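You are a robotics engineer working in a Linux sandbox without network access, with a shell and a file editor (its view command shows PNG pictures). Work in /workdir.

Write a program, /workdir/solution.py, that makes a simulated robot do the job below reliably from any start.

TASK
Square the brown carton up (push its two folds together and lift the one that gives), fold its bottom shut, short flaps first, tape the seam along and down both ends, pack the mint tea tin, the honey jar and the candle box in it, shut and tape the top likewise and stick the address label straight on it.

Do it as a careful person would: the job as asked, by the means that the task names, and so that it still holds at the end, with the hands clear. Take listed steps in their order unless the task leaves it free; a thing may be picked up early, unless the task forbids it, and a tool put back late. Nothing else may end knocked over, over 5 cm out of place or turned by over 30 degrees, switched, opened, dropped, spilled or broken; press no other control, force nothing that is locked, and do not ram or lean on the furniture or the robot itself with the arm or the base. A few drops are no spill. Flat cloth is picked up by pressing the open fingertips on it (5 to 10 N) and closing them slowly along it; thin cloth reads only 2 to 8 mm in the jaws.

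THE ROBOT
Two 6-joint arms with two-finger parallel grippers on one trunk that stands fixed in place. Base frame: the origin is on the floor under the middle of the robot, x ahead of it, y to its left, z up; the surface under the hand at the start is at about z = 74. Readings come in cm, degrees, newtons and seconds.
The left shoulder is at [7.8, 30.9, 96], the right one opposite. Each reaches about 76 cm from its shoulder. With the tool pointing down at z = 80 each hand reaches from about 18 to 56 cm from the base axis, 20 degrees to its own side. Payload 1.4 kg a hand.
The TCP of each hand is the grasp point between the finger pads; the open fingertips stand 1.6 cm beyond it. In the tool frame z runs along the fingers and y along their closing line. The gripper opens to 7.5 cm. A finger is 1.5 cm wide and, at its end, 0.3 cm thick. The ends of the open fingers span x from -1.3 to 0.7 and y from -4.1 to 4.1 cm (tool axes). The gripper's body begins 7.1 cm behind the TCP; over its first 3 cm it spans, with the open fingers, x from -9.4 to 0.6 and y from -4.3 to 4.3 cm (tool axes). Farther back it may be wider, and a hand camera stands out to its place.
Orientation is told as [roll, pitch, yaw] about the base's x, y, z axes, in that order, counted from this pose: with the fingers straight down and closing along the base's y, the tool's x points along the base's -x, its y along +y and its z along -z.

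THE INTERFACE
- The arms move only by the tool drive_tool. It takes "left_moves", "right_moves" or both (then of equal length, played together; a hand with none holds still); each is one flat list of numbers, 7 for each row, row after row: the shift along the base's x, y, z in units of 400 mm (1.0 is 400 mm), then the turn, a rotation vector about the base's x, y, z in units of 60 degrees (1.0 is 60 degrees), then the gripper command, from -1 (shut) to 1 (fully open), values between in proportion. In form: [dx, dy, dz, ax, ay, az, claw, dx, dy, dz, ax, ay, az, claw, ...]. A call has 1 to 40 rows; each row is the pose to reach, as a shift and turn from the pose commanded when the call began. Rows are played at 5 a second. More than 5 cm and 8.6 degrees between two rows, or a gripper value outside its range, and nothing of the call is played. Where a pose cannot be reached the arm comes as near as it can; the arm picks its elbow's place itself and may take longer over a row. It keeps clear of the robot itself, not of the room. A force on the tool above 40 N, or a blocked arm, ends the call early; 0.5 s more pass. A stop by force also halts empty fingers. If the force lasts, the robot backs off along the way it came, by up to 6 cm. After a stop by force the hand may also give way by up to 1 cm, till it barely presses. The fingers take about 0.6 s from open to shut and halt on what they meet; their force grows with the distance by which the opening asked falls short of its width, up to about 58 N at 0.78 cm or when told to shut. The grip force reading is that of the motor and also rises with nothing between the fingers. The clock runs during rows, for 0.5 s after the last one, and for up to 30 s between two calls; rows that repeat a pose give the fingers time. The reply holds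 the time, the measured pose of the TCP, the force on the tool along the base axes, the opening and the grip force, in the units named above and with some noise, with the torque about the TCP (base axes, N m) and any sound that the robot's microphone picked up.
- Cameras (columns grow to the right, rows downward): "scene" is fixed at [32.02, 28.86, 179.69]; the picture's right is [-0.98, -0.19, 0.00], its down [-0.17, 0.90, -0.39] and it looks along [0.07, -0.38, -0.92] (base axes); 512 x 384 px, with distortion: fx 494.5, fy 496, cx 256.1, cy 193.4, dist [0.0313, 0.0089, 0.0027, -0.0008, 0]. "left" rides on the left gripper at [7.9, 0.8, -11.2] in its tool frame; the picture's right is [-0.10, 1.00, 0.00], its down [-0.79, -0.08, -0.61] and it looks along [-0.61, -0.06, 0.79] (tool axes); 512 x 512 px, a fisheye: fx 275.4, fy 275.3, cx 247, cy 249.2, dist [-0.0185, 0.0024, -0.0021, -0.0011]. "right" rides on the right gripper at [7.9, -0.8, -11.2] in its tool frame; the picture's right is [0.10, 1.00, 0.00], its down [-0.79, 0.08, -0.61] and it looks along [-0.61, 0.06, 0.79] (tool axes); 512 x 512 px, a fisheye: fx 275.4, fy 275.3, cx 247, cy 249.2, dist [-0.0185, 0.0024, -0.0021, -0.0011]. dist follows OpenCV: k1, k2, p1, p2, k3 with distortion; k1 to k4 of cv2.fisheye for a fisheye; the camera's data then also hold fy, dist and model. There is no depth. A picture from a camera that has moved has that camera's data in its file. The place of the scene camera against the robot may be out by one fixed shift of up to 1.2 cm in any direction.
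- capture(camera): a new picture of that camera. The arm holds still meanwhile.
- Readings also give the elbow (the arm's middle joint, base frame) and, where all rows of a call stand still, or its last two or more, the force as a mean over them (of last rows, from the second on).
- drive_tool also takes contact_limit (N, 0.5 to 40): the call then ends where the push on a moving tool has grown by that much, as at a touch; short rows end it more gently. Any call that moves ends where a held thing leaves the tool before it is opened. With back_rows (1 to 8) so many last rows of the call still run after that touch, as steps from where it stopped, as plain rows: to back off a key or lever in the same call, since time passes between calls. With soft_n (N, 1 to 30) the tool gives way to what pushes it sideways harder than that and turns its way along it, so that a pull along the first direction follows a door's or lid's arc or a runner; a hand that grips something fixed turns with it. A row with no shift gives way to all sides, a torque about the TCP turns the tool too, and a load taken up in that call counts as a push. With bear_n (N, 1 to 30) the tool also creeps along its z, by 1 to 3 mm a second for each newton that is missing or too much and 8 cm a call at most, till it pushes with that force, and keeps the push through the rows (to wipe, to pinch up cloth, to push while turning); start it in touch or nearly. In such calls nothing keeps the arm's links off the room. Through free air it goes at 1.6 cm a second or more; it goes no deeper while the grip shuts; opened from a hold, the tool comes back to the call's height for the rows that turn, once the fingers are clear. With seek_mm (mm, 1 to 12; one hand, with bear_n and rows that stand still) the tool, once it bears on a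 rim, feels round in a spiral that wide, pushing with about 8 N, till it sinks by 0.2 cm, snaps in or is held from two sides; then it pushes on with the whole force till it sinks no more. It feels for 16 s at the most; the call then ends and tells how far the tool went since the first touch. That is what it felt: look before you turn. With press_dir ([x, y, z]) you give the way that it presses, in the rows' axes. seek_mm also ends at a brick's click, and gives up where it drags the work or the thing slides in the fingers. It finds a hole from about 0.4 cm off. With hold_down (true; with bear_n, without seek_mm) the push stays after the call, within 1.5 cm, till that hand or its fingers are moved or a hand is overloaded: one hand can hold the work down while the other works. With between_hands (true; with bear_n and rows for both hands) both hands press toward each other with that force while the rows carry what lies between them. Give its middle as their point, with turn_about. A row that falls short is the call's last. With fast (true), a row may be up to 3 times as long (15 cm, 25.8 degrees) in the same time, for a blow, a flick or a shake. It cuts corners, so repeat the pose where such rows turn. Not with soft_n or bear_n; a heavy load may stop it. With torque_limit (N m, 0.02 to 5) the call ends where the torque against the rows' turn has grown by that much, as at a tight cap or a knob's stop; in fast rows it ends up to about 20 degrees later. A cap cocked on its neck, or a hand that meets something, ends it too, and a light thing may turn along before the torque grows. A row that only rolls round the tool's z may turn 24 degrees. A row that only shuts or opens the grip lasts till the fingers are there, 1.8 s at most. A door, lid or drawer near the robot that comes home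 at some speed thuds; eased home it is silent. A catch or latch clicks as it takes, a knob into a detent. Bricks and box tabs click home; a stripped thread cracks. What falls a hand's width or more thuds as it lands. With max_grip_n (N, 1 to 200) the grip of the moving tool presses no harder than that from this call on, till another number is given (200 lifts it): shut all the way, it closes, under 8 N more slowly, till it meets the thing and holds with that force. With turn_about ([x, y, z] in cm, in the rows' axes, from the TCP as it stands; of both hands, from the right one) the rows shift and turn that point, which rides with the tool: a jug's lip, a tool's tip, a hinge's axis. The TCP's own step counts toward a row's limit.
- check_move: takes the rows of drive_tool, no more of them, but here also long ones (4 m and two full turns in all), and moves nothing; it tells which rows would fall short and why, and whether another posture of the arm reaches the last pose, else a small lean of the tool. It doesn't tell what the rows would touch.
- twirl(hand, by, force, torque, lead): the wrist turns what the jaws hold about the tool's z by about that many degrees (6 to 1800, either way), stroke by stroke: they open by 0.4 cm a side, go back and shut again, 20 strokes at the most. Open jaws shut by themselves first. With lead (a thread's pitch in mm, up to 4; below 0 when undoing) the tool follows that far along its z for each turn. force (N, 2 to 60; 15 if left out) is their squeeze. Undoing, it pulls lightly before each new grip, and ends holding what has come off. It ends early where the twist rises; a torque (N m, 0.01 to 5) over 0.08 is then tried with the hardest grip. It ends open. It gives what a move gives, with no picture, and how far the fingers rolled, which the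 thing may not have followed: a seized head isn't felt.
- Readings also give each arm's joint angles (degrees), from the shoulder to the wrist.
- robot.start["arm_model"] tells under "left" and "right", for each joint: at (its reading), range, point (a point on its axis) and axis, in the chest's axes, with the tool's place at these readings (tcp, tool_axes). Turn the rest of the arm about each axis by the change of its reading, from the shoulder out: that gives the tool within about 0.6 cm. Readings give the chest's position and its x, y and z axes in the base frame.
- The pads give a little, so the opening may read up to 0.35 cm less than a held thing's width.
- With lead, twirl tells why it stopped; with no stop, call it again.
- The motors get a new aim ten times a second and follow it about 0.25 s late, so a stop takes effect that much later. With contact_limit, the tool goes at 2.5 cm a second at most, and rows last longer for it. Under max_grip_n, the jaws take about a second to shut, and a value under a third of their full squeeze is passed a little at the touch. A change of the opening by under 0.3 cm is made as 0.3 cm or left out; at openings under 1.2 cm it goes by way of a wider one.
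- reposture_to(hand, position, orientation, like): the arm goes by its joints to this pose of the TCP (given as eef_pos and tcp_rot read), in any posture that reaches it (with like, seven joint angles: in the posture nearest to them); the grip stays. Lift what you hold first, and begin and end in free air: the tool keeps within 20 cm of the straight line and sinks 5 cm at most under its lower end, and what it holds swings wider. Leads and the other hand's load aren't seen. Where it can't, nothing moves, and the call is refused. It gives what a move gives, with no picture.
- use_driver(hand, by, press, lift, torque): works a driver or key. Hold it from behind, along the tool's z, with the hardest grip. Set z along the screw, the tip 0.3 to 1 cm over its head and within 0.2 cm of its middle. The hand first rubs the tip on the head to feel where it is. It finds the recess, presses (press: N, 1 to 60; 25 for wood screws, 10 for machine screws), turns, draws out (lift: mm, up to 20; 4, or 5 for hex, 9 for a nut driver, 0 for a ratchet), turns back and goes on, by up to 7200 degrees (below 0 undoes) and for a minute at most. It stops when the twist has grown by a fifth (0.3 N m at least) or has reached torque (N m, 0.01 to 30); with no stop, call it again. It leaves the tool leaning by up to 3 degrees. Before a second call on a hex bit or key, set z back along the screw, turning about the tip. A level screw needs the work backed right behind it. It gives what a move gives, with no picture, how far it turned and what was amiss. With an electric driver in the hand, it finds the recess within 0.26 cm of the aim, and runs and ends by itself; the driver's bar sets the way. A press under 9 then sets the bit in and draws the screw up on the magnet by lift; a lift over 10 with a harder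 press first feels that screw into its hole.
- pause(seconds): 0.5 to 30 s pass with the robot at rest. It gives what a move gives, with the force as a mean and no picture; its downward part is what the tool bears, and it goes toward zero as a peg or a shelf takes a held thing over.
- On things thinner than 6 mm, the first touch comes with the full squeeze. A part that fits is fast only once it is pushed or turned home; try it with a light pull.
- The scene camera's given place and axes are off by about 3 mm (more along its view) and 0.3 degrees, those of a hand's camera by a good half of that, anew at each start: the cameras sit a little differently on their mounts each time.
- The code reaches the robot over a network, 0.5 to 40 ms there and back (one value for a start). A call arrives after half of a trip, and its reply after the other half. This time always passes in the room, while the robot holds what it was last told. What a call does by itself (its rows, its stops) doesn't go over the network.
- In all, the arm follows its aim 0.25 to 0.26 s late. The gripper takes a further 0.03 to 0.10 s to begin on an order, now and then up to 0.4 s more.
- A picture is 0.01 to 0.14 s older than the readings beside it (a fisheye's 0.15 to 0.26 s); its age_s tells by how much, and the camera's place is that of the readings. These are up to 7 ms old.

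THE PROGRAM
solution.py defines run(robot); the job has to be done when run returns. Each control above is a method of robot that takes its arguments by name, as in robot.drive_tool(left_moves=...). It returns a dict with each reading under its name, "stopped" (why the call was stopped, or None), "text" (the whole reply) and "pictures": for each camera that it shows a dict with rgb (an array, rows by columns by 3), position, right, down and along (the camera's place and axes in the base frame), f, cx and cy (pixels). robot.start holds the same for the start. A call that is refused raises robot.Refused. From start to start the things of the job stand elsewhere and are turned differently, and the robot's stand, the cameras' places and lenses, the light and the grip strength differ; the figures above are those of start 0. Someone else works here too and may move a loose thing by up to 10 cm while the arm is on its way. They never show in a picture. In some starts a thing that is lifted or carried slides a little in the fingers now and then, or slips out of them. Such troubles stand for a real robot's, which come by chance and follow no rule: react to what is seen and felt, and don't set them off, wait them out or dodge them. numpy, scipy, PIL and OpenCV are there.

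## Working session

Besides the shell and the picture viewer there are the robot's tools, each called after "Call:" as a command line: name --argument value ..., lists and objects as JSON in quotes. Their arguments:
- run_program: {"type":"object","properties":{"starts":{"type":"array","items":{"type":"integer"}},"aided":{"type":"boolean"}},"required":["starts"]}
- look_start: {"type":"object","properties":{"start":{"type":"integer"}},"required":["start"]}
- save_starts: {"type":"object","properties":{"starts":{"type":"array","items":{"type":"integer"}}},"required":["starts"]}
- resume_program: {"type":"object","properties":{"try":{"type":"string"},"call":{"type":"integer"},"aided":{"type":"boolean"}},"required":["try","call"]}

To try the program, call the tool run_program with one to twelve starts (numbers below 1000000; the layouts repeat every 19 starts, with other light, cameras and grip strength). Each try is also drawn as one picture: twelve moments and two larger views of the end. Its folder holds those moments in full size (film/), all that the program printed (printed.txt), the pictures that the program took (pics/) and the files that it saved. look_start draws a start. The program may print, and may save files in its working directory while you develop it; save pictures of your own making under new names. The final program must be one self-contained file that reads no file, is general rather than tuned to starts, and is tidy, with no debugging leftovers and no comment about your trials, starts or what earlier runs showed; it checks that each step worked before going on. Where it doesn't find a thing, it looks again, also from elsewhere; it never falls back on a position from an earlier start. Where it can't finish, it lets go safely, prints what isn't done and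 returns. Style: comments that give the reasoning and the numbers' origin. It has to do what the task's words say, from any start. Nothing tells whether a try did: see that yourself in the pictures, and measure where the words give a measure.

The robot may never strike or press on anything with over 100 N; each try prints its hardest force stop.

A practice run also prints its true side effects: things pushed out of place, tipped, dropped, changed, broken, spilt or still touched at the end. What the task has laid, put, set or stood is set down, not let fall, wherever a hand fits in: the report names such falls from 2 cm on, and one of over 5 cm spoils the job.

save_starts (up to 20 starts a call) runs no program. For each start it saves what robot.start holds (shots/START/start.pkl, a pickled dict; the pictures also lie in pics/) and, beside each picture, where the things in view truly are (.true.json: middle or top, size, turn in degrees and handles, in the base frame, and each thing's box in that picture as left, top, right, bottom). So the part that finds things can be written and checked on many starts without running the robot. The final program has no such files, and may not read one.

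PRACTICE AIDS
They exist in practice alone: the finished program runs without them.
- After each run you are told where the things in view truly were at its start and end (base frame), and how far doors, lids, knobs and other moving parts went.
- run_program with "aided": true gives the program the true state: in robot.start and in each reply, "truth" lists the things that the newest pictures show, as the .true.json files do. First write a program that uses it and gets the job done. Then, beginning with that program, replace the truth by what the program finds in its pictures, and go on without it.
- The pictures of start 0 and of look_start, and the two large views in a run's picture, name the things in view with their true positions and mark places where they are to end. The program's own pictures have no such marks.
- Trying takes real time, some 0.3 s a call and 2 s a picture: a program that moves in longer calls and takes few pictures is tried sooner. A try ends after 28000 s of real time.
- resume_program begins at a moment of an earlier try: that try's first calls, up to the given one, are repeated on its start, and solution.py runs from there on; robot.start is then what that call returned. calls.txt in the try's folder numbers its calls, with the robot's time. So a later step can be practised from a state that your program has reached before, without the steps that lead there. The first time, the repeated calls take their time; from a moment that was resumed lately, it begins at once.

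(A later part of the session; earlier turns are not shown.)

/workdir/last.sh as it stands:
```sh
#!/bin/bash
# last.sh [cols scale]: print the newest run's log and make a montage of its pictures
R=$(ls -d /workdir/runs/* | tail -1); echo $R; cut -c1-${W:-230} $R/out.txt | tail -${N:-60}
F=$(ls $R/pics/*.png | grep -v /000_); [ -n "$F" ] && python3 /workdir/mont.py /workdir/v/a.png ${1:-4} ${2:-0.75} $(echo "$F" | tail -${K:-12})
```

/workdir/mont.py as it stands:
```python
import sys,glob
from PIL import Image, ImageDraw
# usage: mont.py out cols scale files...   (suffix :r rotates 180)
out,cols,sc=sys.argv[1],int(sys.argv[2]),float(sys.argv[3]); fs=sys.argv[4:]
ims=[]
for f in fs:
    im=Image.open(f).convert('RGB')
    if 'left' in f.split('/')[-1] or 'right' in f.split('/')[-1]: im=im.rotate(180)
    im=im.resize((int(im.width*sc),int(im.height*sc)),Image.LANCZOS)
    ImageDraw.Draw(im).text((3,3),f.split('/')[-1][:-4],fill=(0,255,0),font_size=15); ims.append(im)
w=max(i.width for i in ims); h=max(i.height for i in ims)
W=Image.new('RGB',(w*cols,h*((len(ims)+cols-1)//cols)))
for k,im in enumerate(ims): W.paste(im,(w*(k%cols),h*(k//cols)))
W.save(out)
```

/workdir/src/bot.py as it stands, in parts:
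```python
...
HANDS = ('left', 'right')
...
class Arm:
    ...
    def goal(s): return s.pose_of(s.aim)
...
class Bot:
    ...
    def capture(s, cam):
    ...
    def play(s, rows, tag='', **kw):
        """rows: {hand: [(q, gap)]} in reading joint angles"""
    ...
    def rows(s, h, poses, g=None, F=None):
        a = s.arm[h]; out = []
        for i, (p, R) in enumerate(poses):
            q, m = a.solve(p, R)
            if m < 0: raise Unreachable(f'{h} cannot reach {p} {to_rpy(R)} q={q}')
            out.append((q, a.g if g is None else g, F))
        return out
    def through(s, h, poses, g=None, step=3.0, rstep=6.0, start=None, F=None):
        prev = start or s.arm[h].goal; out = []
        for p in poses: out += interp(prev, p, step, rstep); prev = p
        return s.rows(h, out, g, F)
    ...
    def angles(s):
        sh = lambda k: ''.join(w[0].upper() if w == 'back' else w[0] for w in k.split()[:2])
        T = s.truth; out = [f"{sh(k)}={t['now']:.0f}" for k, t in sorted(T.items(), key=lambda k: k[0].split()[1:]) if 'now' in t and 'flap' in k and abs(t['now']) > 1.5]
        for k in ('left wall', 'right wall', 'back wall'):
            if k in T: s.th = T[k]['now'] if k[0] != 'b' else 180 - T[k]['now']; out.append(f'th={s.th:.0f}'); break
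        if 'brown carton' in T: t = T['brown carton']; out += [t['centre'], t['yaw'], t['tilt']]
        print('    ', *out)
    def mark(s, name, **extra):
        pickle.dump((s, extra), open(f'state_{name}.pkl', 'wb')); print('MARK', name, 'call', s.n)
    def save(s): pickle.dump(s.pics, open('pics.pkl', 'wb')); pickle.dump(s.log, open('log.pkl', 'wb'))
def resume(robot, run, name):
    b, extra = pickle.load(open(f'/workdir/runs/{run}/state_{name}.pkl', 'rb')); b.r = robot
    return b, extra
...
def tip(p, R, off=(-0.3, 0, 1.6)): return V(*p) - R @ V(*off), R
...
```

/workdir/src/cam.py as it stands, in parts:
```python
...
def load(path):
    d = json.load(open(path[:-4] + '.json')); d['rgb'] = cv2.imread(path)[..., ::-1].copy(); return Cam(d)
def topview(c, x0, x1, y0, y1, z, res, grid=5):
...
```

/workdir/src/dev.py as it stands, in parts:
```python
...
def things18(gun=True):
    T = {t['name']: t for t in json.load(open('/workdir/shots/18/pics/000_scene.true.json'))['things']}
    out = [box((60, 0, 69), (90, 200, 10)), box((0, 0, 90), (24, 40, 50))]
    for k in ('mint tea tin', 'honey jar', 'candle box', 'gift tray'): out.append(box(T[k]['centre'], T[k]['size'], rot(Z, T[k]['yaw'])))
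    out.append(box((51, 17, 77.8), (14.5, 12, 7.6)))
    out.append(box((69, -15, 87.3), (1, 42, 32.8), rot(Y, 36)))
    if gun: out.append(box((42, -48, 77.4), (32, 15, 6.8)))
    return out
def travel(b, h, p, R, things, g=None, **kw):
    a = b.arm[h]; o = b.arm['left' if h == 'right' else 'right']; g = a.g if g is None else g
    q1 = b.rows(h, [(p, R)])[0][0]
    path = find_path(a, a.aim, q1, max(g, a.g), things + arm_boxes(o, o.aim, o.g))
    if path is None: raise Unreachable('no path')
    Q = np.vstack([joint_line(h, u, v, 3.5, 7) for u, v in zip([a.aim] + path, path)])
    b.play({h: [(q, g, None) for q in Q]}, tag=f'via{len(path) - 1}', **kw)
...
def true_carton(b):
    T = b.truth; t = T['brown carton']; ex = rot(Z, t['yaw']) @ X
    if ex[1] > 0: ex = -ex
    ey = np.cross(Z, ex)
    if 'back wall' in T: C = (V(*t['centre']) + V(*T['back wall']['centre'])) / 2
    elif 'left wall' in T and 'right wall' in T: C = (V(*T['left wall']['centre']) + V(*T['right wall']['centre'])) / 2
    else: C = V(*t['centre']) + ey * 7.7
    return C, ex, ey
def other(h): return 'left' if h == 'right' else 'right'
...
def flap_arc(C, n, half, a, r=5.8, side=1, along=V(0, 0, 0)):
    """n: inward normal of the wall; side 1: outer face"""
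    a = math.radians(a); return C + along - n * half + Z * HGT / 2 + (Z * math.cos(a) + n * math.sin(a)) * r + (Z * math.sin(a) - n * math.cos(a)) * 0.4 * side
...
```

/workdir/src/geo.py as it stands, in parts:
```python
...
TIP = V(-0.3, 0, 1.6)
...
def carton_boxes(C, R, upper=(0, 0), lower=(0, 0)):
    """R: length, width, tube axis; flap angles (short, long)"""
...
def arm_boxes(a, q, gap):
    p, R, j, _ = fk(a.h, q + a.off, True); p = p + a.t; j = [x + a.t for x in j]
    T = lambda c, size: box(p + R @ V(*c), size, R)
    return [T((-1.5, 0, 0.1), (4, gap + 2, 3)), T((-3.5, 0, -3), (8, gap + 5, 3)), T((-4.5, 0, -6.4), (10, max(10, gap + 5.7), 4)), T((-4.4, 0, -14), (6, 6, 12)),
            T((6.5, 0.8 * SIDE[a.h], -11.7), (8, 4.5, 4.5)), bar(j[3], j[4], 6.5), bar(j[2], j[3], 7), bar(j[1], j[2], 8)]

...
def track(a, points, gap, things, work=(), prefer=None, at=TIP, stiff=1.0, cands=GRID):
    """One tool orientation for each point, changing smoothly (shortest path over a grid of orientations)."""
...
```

View /workdir/v/a.png

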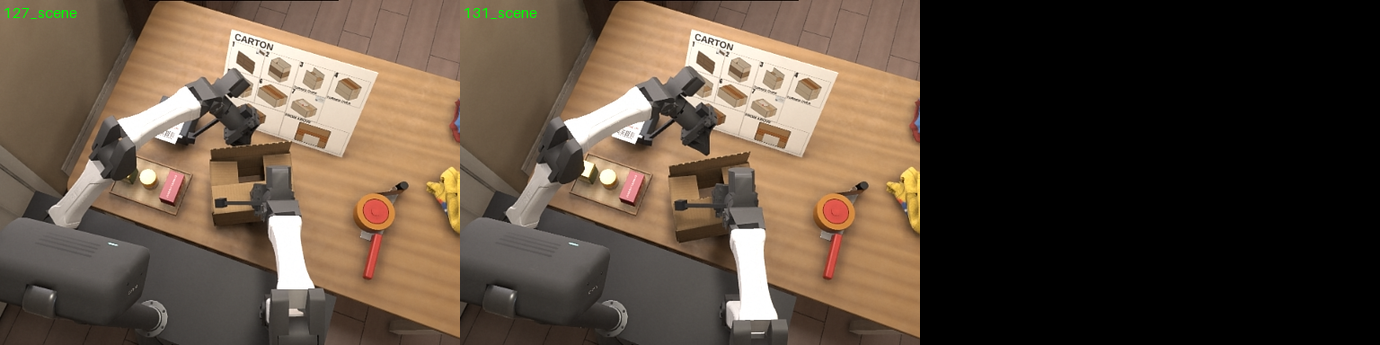

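```bash
cd /workdir; cat >> src/dev.py <<'EOF'
def tip_of(a, goal=False): p, R = a.goal if goal else a.pose; return p + R @ TIP
def fold_long(b, C, Rc, T, h, n, u, brace, start, r=6.2, F=5.5):
    """h folds the flap with inward normal n; the other hand stays and adds the reaction to its force `brace`."""
    o = other(h); A = b.arm[o]; arc = lambda a: flap_arc(C, n, 7.7, a, r, 1, Rc[:, 0] * u)
    As = (-20, 20, 55, 90); far = 1 if n @ Rc[:, 1] < 0 else 0
    def work(a):
        w = carton_boxes(C, Rc, (90, max(a, 0))); s = list(start); k = 10 if far else 7
        s[k] = w[k]; return s
    Rs, m, c = track(b.arm[h], [arc(a) for a in As], 0, T + arm_boxes(A, A.q, 0), [work(a) for a in As])
    print('  turn', h, Rs[0][:, 2], Rs[-1][:, 2], Rs[0][:, 0], 'margin %.0f clear %.1f' % (m, c))
    S = Slerp(As, Rot.from_matrix(np.array(Rs))); turn = lambda a: S(np.clip(a, -20, 90)).as_matrix()
    travel(b, h, *tip(arc(-20), turn(-20)), T + start, g=0)
    for seg in ((-10, -2), (4, 10, 16), (22, 28, 34), (40, 46, 52, 58), (64, 70, 76, 82, 88)):
        f = [F * np.clip((a + 6) / 18, 0, 1) for a in seg]; push = [x * (n * math.cos(math.radians(a)) - Z * math.sin(math.radians(a))) for x, a in zip(f, seg)]
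        b.play({h: [b.rows(h, [tip(arc(a), turn(a))], F=p)[0] for a, p in zip(seg, push)], o: [(A.aim, A.g, brace - p * V(1, 1, 0)) for p in push]}); b.angles()
EOF
cat > src/exp.py <<'EOF'
from dev import *
def run(robot):
    b, _ = resume(robot, '034_start18', 'held')
    try:
        T = things18(); C, ex, ey = true_carton(b); Rc = np.column_stack([ex, ey, Z])
        for h in HANDS: b.arm[h].aim = b.arm[h].q.copy()
        p, R = b.arm['left'].goal
        b.play({'left': b.through('left', [(p + ey * 2.5, R)], step=0.6), 'right': [(b.arm['right'].aim, 0, -Z * 12)]}); b.angles()
        C, ex, ey = true_carton(b); Rc = np.column_stack([ex, ey, Z]); u = (tip_of(b.arm['right']) - C) @ ex
        s = carton_boxes(C, Rc, (90, 0)); s[7] = carton_boxes(C, Rc, (90, 90))[7]
        fold_long(b, C, Rc, T, 'left', -ey, u, -Z * 12, s)
        b.capture('scene'); robot.pause(seconds=8); b.n += 1; b.mark('held')
        b.play({h: b.through(h, [(b.arm[h].goal[0] + Z * 2 + ey * SIDE[h] * 0.5, b.arm[h].goal[1]), (b.arm[h].goal[0] + Z * 5 + ey * SIDE[h] * 3, b.arm[h].goal[1])], step=0.7) for h in HANDS})
        b.capture('scene'); b.angles(); b.mark('long')
    finally: b.save()
EOF
```

```text
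(no output)
```

Call:
resume_program --try "034_start18" --call 95 --aided true

```text
start 18: the program ran to its end; ended at 236 s after 11 calls; force stops 0; side effects: none; picture: runs/035_start18/film.png
truly, at the start (base frame, cm): brown carton middle [40.7, -8.1, 74.2], turned -85.0 degrees; mint tea tin middle [31.5, 24.4, 78.0], turned -90.0 degrees; brown carton inside top [36.5, -8.5, 81.8], turned -85.0 degrees; honey jar middle [31.5, 17.0, 77.8], turned -90.0 degrees; candle box middle [31.5, 9.6, 77.1], turned 0.0 degrees; address label middle [49.4, 17.0, 81.5], turned -90.0 degrees; brown carton front bottom flap middle [32.1, -8.8, 74.2], turned to 0.0 degrees (shut 90.0, open 0.0); brown carton left bottom flap middle [32.2, -5.3, 74.8], turned to 0.0 degrees (shut 90.0, open 0.0); brown carton left wall middle [40.4, -4.6, 74.8], turned to 2.0 degrees (shut 90.0, open 0.0); brown carton back bottom flap middle [33.3, -23.8, 75.1], turned to 0.0 degrees (shut 90.0, open 0.0); brown carton back wall middle [41.9, -23.1, 75.1], turned to 178.0 degrees (shut 90.0, open 0.0); brown carton left top flap middle [48.7, -4.0, 74.8], turned to 0.0 degrees (shut 90.0, open 0.0); brown carton front top flap middle [49.3, -7.4, 74.2], turned to 0.0 degrees (shut 90.0, open 0.0); brown carton back top flap middle [50.5, -22.4, 75.1], turned to 0.0 degrees (shut 90.0, open 0.0); gift tray middle [31.5, 17.0, 74.7], turned -90.0 degrees; leaflet middle [69.0, -15.0, 87.3], turned -90.0 degrees
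truly, at the end (base frame, cm): brown carton middle [30.3, -15.9, 86.4], turned -64.0 degrees; mint tea tin middle [31.5, 24.4, 78.0], turned -90.0 degrees; brown carton inside top [37.2, -12.6, 90.6], turned -64.0 degrees; honey jar middle [31.5, 17.0, 77.8], turned -90.0 degrees; candle box middle [31.5, 9.6, 77.1], turned 0.0 degrees; address label middle [49.4, 17.0, 81.5], turned -90.0 degrees; brown carton front bottom flap middle [33.1, -14.6, 93.5], turned to 53.4 degrees (shut 90.0, open 0.0); brown carton back bottom flap middle [41.7, -11.2, 93.5], turned to 52.8 degrees (shut 90.0, open 0.0); brown carton left bottom flap middle [34.0, -6.3, 90.2], turned to 99.0 degrees (shut 90.0, open 0.0); brown carton back wall middle [44.4, -9.9, 86.4], turned to 92.6 degrees (shut 90.0, open 0.0); brown carton right bottom flap middle [40.7, -19.5, 90.5], turned to 95.0 degrees (shut 90.0, open 0.0); brown carton left wall middle [32.5, -2.8, 86.4], turned to 87.4 degrees (shut 90.0, open 0.0); brown carton right wall middle [42.2, -23.0, 86.4], turned to 87.4 degrees (shut 90.0, open 0.0); brown carton front top flap middle [30.4, -15.9, 77.8], turned to 2.1 degrees (shut 90.0, open 0.0); brown carton back top flap middle [44.3, -9.9, 77.8], turned to 1.8 degrees (shut 90.0, open 0.0); brown carton left top flap middle [32.6, -2.9, 78.2], turned to 1.3 degrees (shut 90.0, open 0.0)
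truly, parts that move: brown carton front bottom flap turns from 90 (shut) to 0 (open) degrees: 0 at the start, -1.5 to 90.5 on the way, 53.4 at the end; brown carton left bottom flap turns from 90 (shut) to 0 (open) degrees: 0 at the start, 0 to 99.1 on the way, 99 at the end; brown carton left wall turns from 90 (shut) to 0 (open) degrees: 2 at the start, 2 to 87.4 on the way, 87.4 at the end; brown carton back bottom flap turns from 90 (shut) to 0 (open) degrees: 0 at the start, -1.5 to 90.4 on the way, 52.8 at the end; brown carton back wall turns from 90 (shut) to 0 (open) degrees: 178 at the start, 92.6 to 178 on the way, 92.6 at the end; brown carton left top flap turns from 90 (shut) to 0 (open) degrees: 0 at the start, 0 to 1.4 on the way, 1.3 at the end; brown carton front top flap turns from 90 (shut) to 0 (open) degrees: 0 at the start, 0 to 6.6 on the way, 2.1 at the end; brown carton back top flap turns from 90 (shut) to 0 (open) degrees: 0 at the start, -2.1 to 2.2 on the way, 1.8 at the end
wall 28
```

```bash
cd /workdir; N=90 K=2 ./last.sh 3 0.9
```

```text
/workdir/runs/035_start18
[96]  l 46.2 -8.0 92.3 e 0.2 0.1 -0.1 r 0 -0 0 F -10 4 -2
[96]  r 33.0 -14.5 92.7 e -0.2 0.2 -0.1 r 1 0 0 F 0 0 13
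     fb=90 lb=99 rb=95 ft=6 th=87 [29.9, -16.1, 86.4] -64.0 90
  turn left [ 0.16 -0.75 -0.64] [ 0.16 -0.75 -0.64] [-0.65  0.41 -0.64] margin 38 clear 2.2
[97] via1 l 45.5 -6.9 97.7 e -0.7 0.1 0.0 r 1 1 -1 F 4 -2 2
[98]  l 43.8 -7.7 98.2 e -0.2 -0.2 -0.4 r 1 1 -0 F 8 -3 2
[98]  r 33.0 -14.5 92.7 e -0.1 0.2 -0.1 r 1 0 1 F -2 -2 12
     fb=90 Bb=3 lb=99 rb=95 ft=5 th=87 [30.0, -16.1, 86.4] -64.0 90
[99]  l 42.1 -8.6 98.1 e 0.5 0.2 -0.3 r 0 -0 1 F 11 -1 2
[99]  r 33.0 -14.5 92.7 e 0.2 0.0 -0.0 r 0 -0 0 F -5 -3 13
     fb=90 Bb=12 lb=99 rb=95 ft=5 th=87 [30.0, -16.1, 86.4] -64.0 90
[100]  l 40.4 -9.4 97.4 e 1.5 0.7 0.2 r 1 -2 2 F 11 0 4
[100]  r 33.0 -14.5 92.7 e 0.1 0.1 -0.1 r 0 -0 0 F -6 -4 13
     fb=90 Bb=17 lb=99 rb=95 ft=5 th=87 [30.0, -16.1, 86.4] -64.0 90
[101]  l 38.7 -10.2 95.7 e 1.0 0.3 0.6 r -0 -2 1 F 8 -0 5
[101]  r 33.0 -14.5 92.7 e 0.0 0.2 -0.0 r 1 -0 0 F -3 -2 14
     fb=90 Bb=48 lb=99 rb=95 ft=5 th=87 [30.0, -16.1, 86.4] -64.0 90
[102]  l 37.7 -10.7 92.7 e 0.2 0.1 -0.1 r 0 -0 1 F 0 1 8
[102]  r 33.0 -14.5 92.7 e -0.1 0.2 -0.1 r 1 0 0 F -1 -1 13
     fb=90 Bb=90 lb=99 rb=95 ft=5 th=87 [30.0, -16.1, 86.4] -64.0 90
MARK held call 104
[105]  l 40.4 -9.4 97.7 e 0.2 -0.0 0.1 r -0 -1 0 F -6 4 -2
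[105]  r 30.3 -15.8 97.7 e -0.0 0.1 0.0 r 0 -0 0 F -0 1 -2
     fb=53 Bb=53 lb=99 rb=95 ft=2 Bt=2 th=87 [30.3, -15.9, 86.4] -64.0 90
MARK long call 106
```

View /workdir/v/a.png

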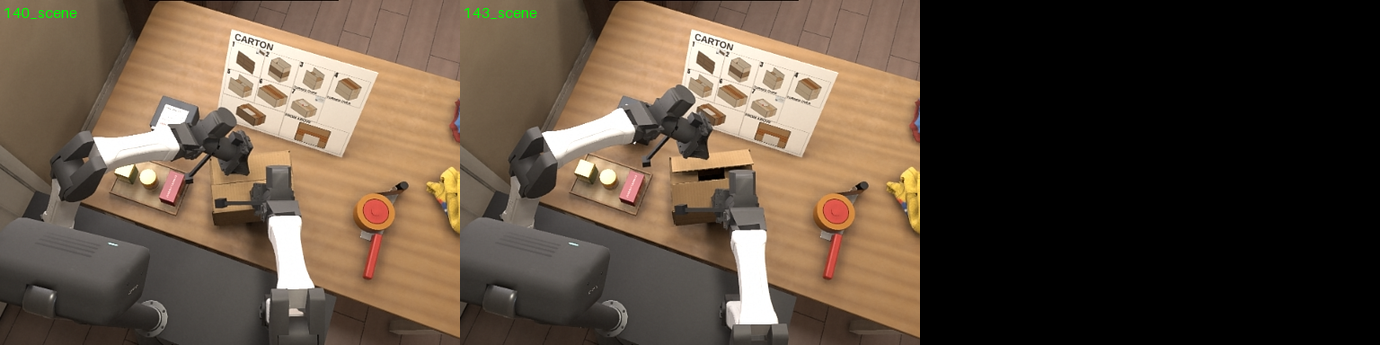

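```bash
cd /workdir; grep -h -i -o "gun[^;]*" runs/01[1-9]*/printed.txt runs/01[1-9]*/out.txt | sort | uniq -c | sort -rn | head -5; cut -c1-150 runs/013_start18/out.txt | head -30; cat src/base0.py | head -40; python3 - <<'EOF'
import sys; sys.path.insert(0,'src')
from dev import *
import cv2
c=pickle.load(open('runs/035_start18/pics.pkl','rb'))[-1]; print(c.truth.keys())
from cam import topview
cv2.imwrite('v/a.png', topview(c,18,64,-64,-30,77.5,0.08)[...,::-1])
EOF
```

```text
      1 gun_pose(P + s * d, s, 80)], F=-Z * 6, step=0.7)})
[1]  r 35.1 -51.7 90.3 e -0.2 -0.0 -0.1 r 0 1 -1 F 0 -1 2
[3]  r 35.1 -51.7 76.3 e -0.6 0.0 -0.1 r 0 1 -0 F 2 1 2
[4]  r 35.1 -51.7 76.3 e -0.4 -0.2 -0.1 r -0 1 -0 F -1 1 3 gap 2.17
     rb=-0 Bb=0 fb=0 rt=-0 Bt=0 rw=2 Bw=178 ('bro', [40.7, -8.1, 74.2], -85.0, 0) ('red', [40.6, -49.8, 76.9], -1.0, 0)
[6]  r 35.1 -51.7 79.3 e -1.0 0.2 -0.6 r 1 3 0 F 0 0 -6 gap 2.17
     rb=-0 Bb=0 fb=0 rt=-0 Bt=0 rw=2 Bw=178 ('bro', [40.7, -8.1, 74.2], -85.0, 0) ('red', [39.9, -49.6, 78.8], -1.0, 3)
[-0.25  1.28  0.12  1.12  1.   -0.23] [-0.11, 0.28, -0.03]
[8]  r 39.5 -57.5 79.3 e -0.7 0.1 -0.9 r -0 2 -0 F -6 4 -4 gap 2.17
     rb=-0 Bb=0 rt=-0 Bt=0 rw=2 Bw=178 ('bro', [40.7, -8.1, 74.2], -85.0, 0) ('red', [41.3, -51.0, 78.8], 44.0, 2)
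[9]  r 39.5 -57.5 76.3 e -0.1 -0.1 -0.1 r -1 0 0 F -0 1 2 gap 2.17
[10]  r 39.5 -57.5 76.3 e -0.1 -0.1 -0.1 r -0 0 0 F -0 1 2
[11]  r 39.5 -57.5 88.3 e 0.3 -0.4 0.3 r -1 -0 0 F 1 -1 -2
     rb=-0 Bb=0 rt=-0 Bt=0 Bw=178 ('bro', [40.7, -8.1, 74.2], -85.0, 0) ('red', [41.7, -51.1, 76.9], 45.0, 0)
[13]  r 39.0 -56.2 88.3 e 0.0 -0.1 -0.2 r -0 0 2 F 4 -5 -0
[15]  r 39.0 -56.2 76.3 e -0.4 0.3 -0.3 r 1 1 -0 F 1 1 2
[16]  r 39.0 -56.2 76.3 e 0.1 -0.3 -0.3 r -1 -0 -1 F 0 1 1 gap 2.17
     Bb=0 Bt=0 Bw=178 ('bro', [40.7, -8.1, 74.2], -85.0, 0) ('red', [41.2, -50.7, 76.9], 45.0, 0)
[18]  r 39.0 -56.2 90.3 e -0.5 -0.6 -1.0 r -1 2 -1 F 1 0 -7 gap 2.17
     Bb=0 Bt=0 Bw=178 ('bro', [40.7, -8.1, 74.2], -85.0, 0) ('red', [40.9, -51.4, 89.6], 44.0, 3)
[-0.08  1.29  0.04 -0.32  2.46  0.72] [-0.34, 0.06, -0.05]
MARK lift call 20
import math, time, os, sys
import numpy as np
import cv2
from scipy.spatial.transform import Rotation as Rot

R_DOWN = np.diag([-1.0, 1.0, -1.0])
def rpy(r, p, y):
    return Rot.from_euler('xyz', [r, p, y], degrees=True).as_matrix() @ R_DOWN
def to_rpy(R):
    return Rot.from_matrix(R @ R_DOWN.T).as_euler('xyz', degrees=True)
def V(*a): return np.array(a, float)

class Bot:
    def __init__(s, robot):
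        s.r = robot; s.last = robot.start
        s.p = {h: V(*robot.start[h + '_eef_pos']) for h in ('left', 'right')}
        s.R = {h: rpy(*robot.start[h + '_tcp_rot']) for h in ('left', 'right')}
        s.g = {h: robot.start[h + '_finger_gap'] / 3.75 - 1 for h in ('left', 'right')}
    def go(s, h, p, R=None, g=None, step=4.0, rstep=8.0, **kw):
        p = V(*p); R = s.R[h] if R is None else R; g = s.g[h] if g is None else g
        d = p - s.p[h]; w = Rot.from_matrix(R @ s.R[h].T).as_rotvec(degrees=True)
        n = max(1, int(math.ceil(max(np.linalg.norm(d) / step, np.linalg.norm(w) / rstep))))
        rows = []
        for i in range(1, n + 1):
            rows += list(d * i / n / 40) + list(w * i / n / 60) + [g]
        s.last = s.r.drive_tool(**{h + '_moves': rows}, **kw)
        s.p[h] = p; s.R[h] = R; s.g[h] = g
        print('go', h, p.round(1), to_rpy(R).round(1), '->', s.last[h + '_eef_pos'], s.last[h + '_tcp_rot'], s.last[h+'_force'], s.last['stopped'], list(s.last.get('pictures', {})))
        return s.last
dict_keys(['brown carton', 'mint tea tin', 'inside', 'honey jar', 'candle box', 'front bottom flap', 'back bottom flap', 'left bottom flap', 'back wall', 'right bottom flap', 'left wall', 'right wall', 'front top flap', 'back top flap', 'left top flap', 'right top flap'])
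```

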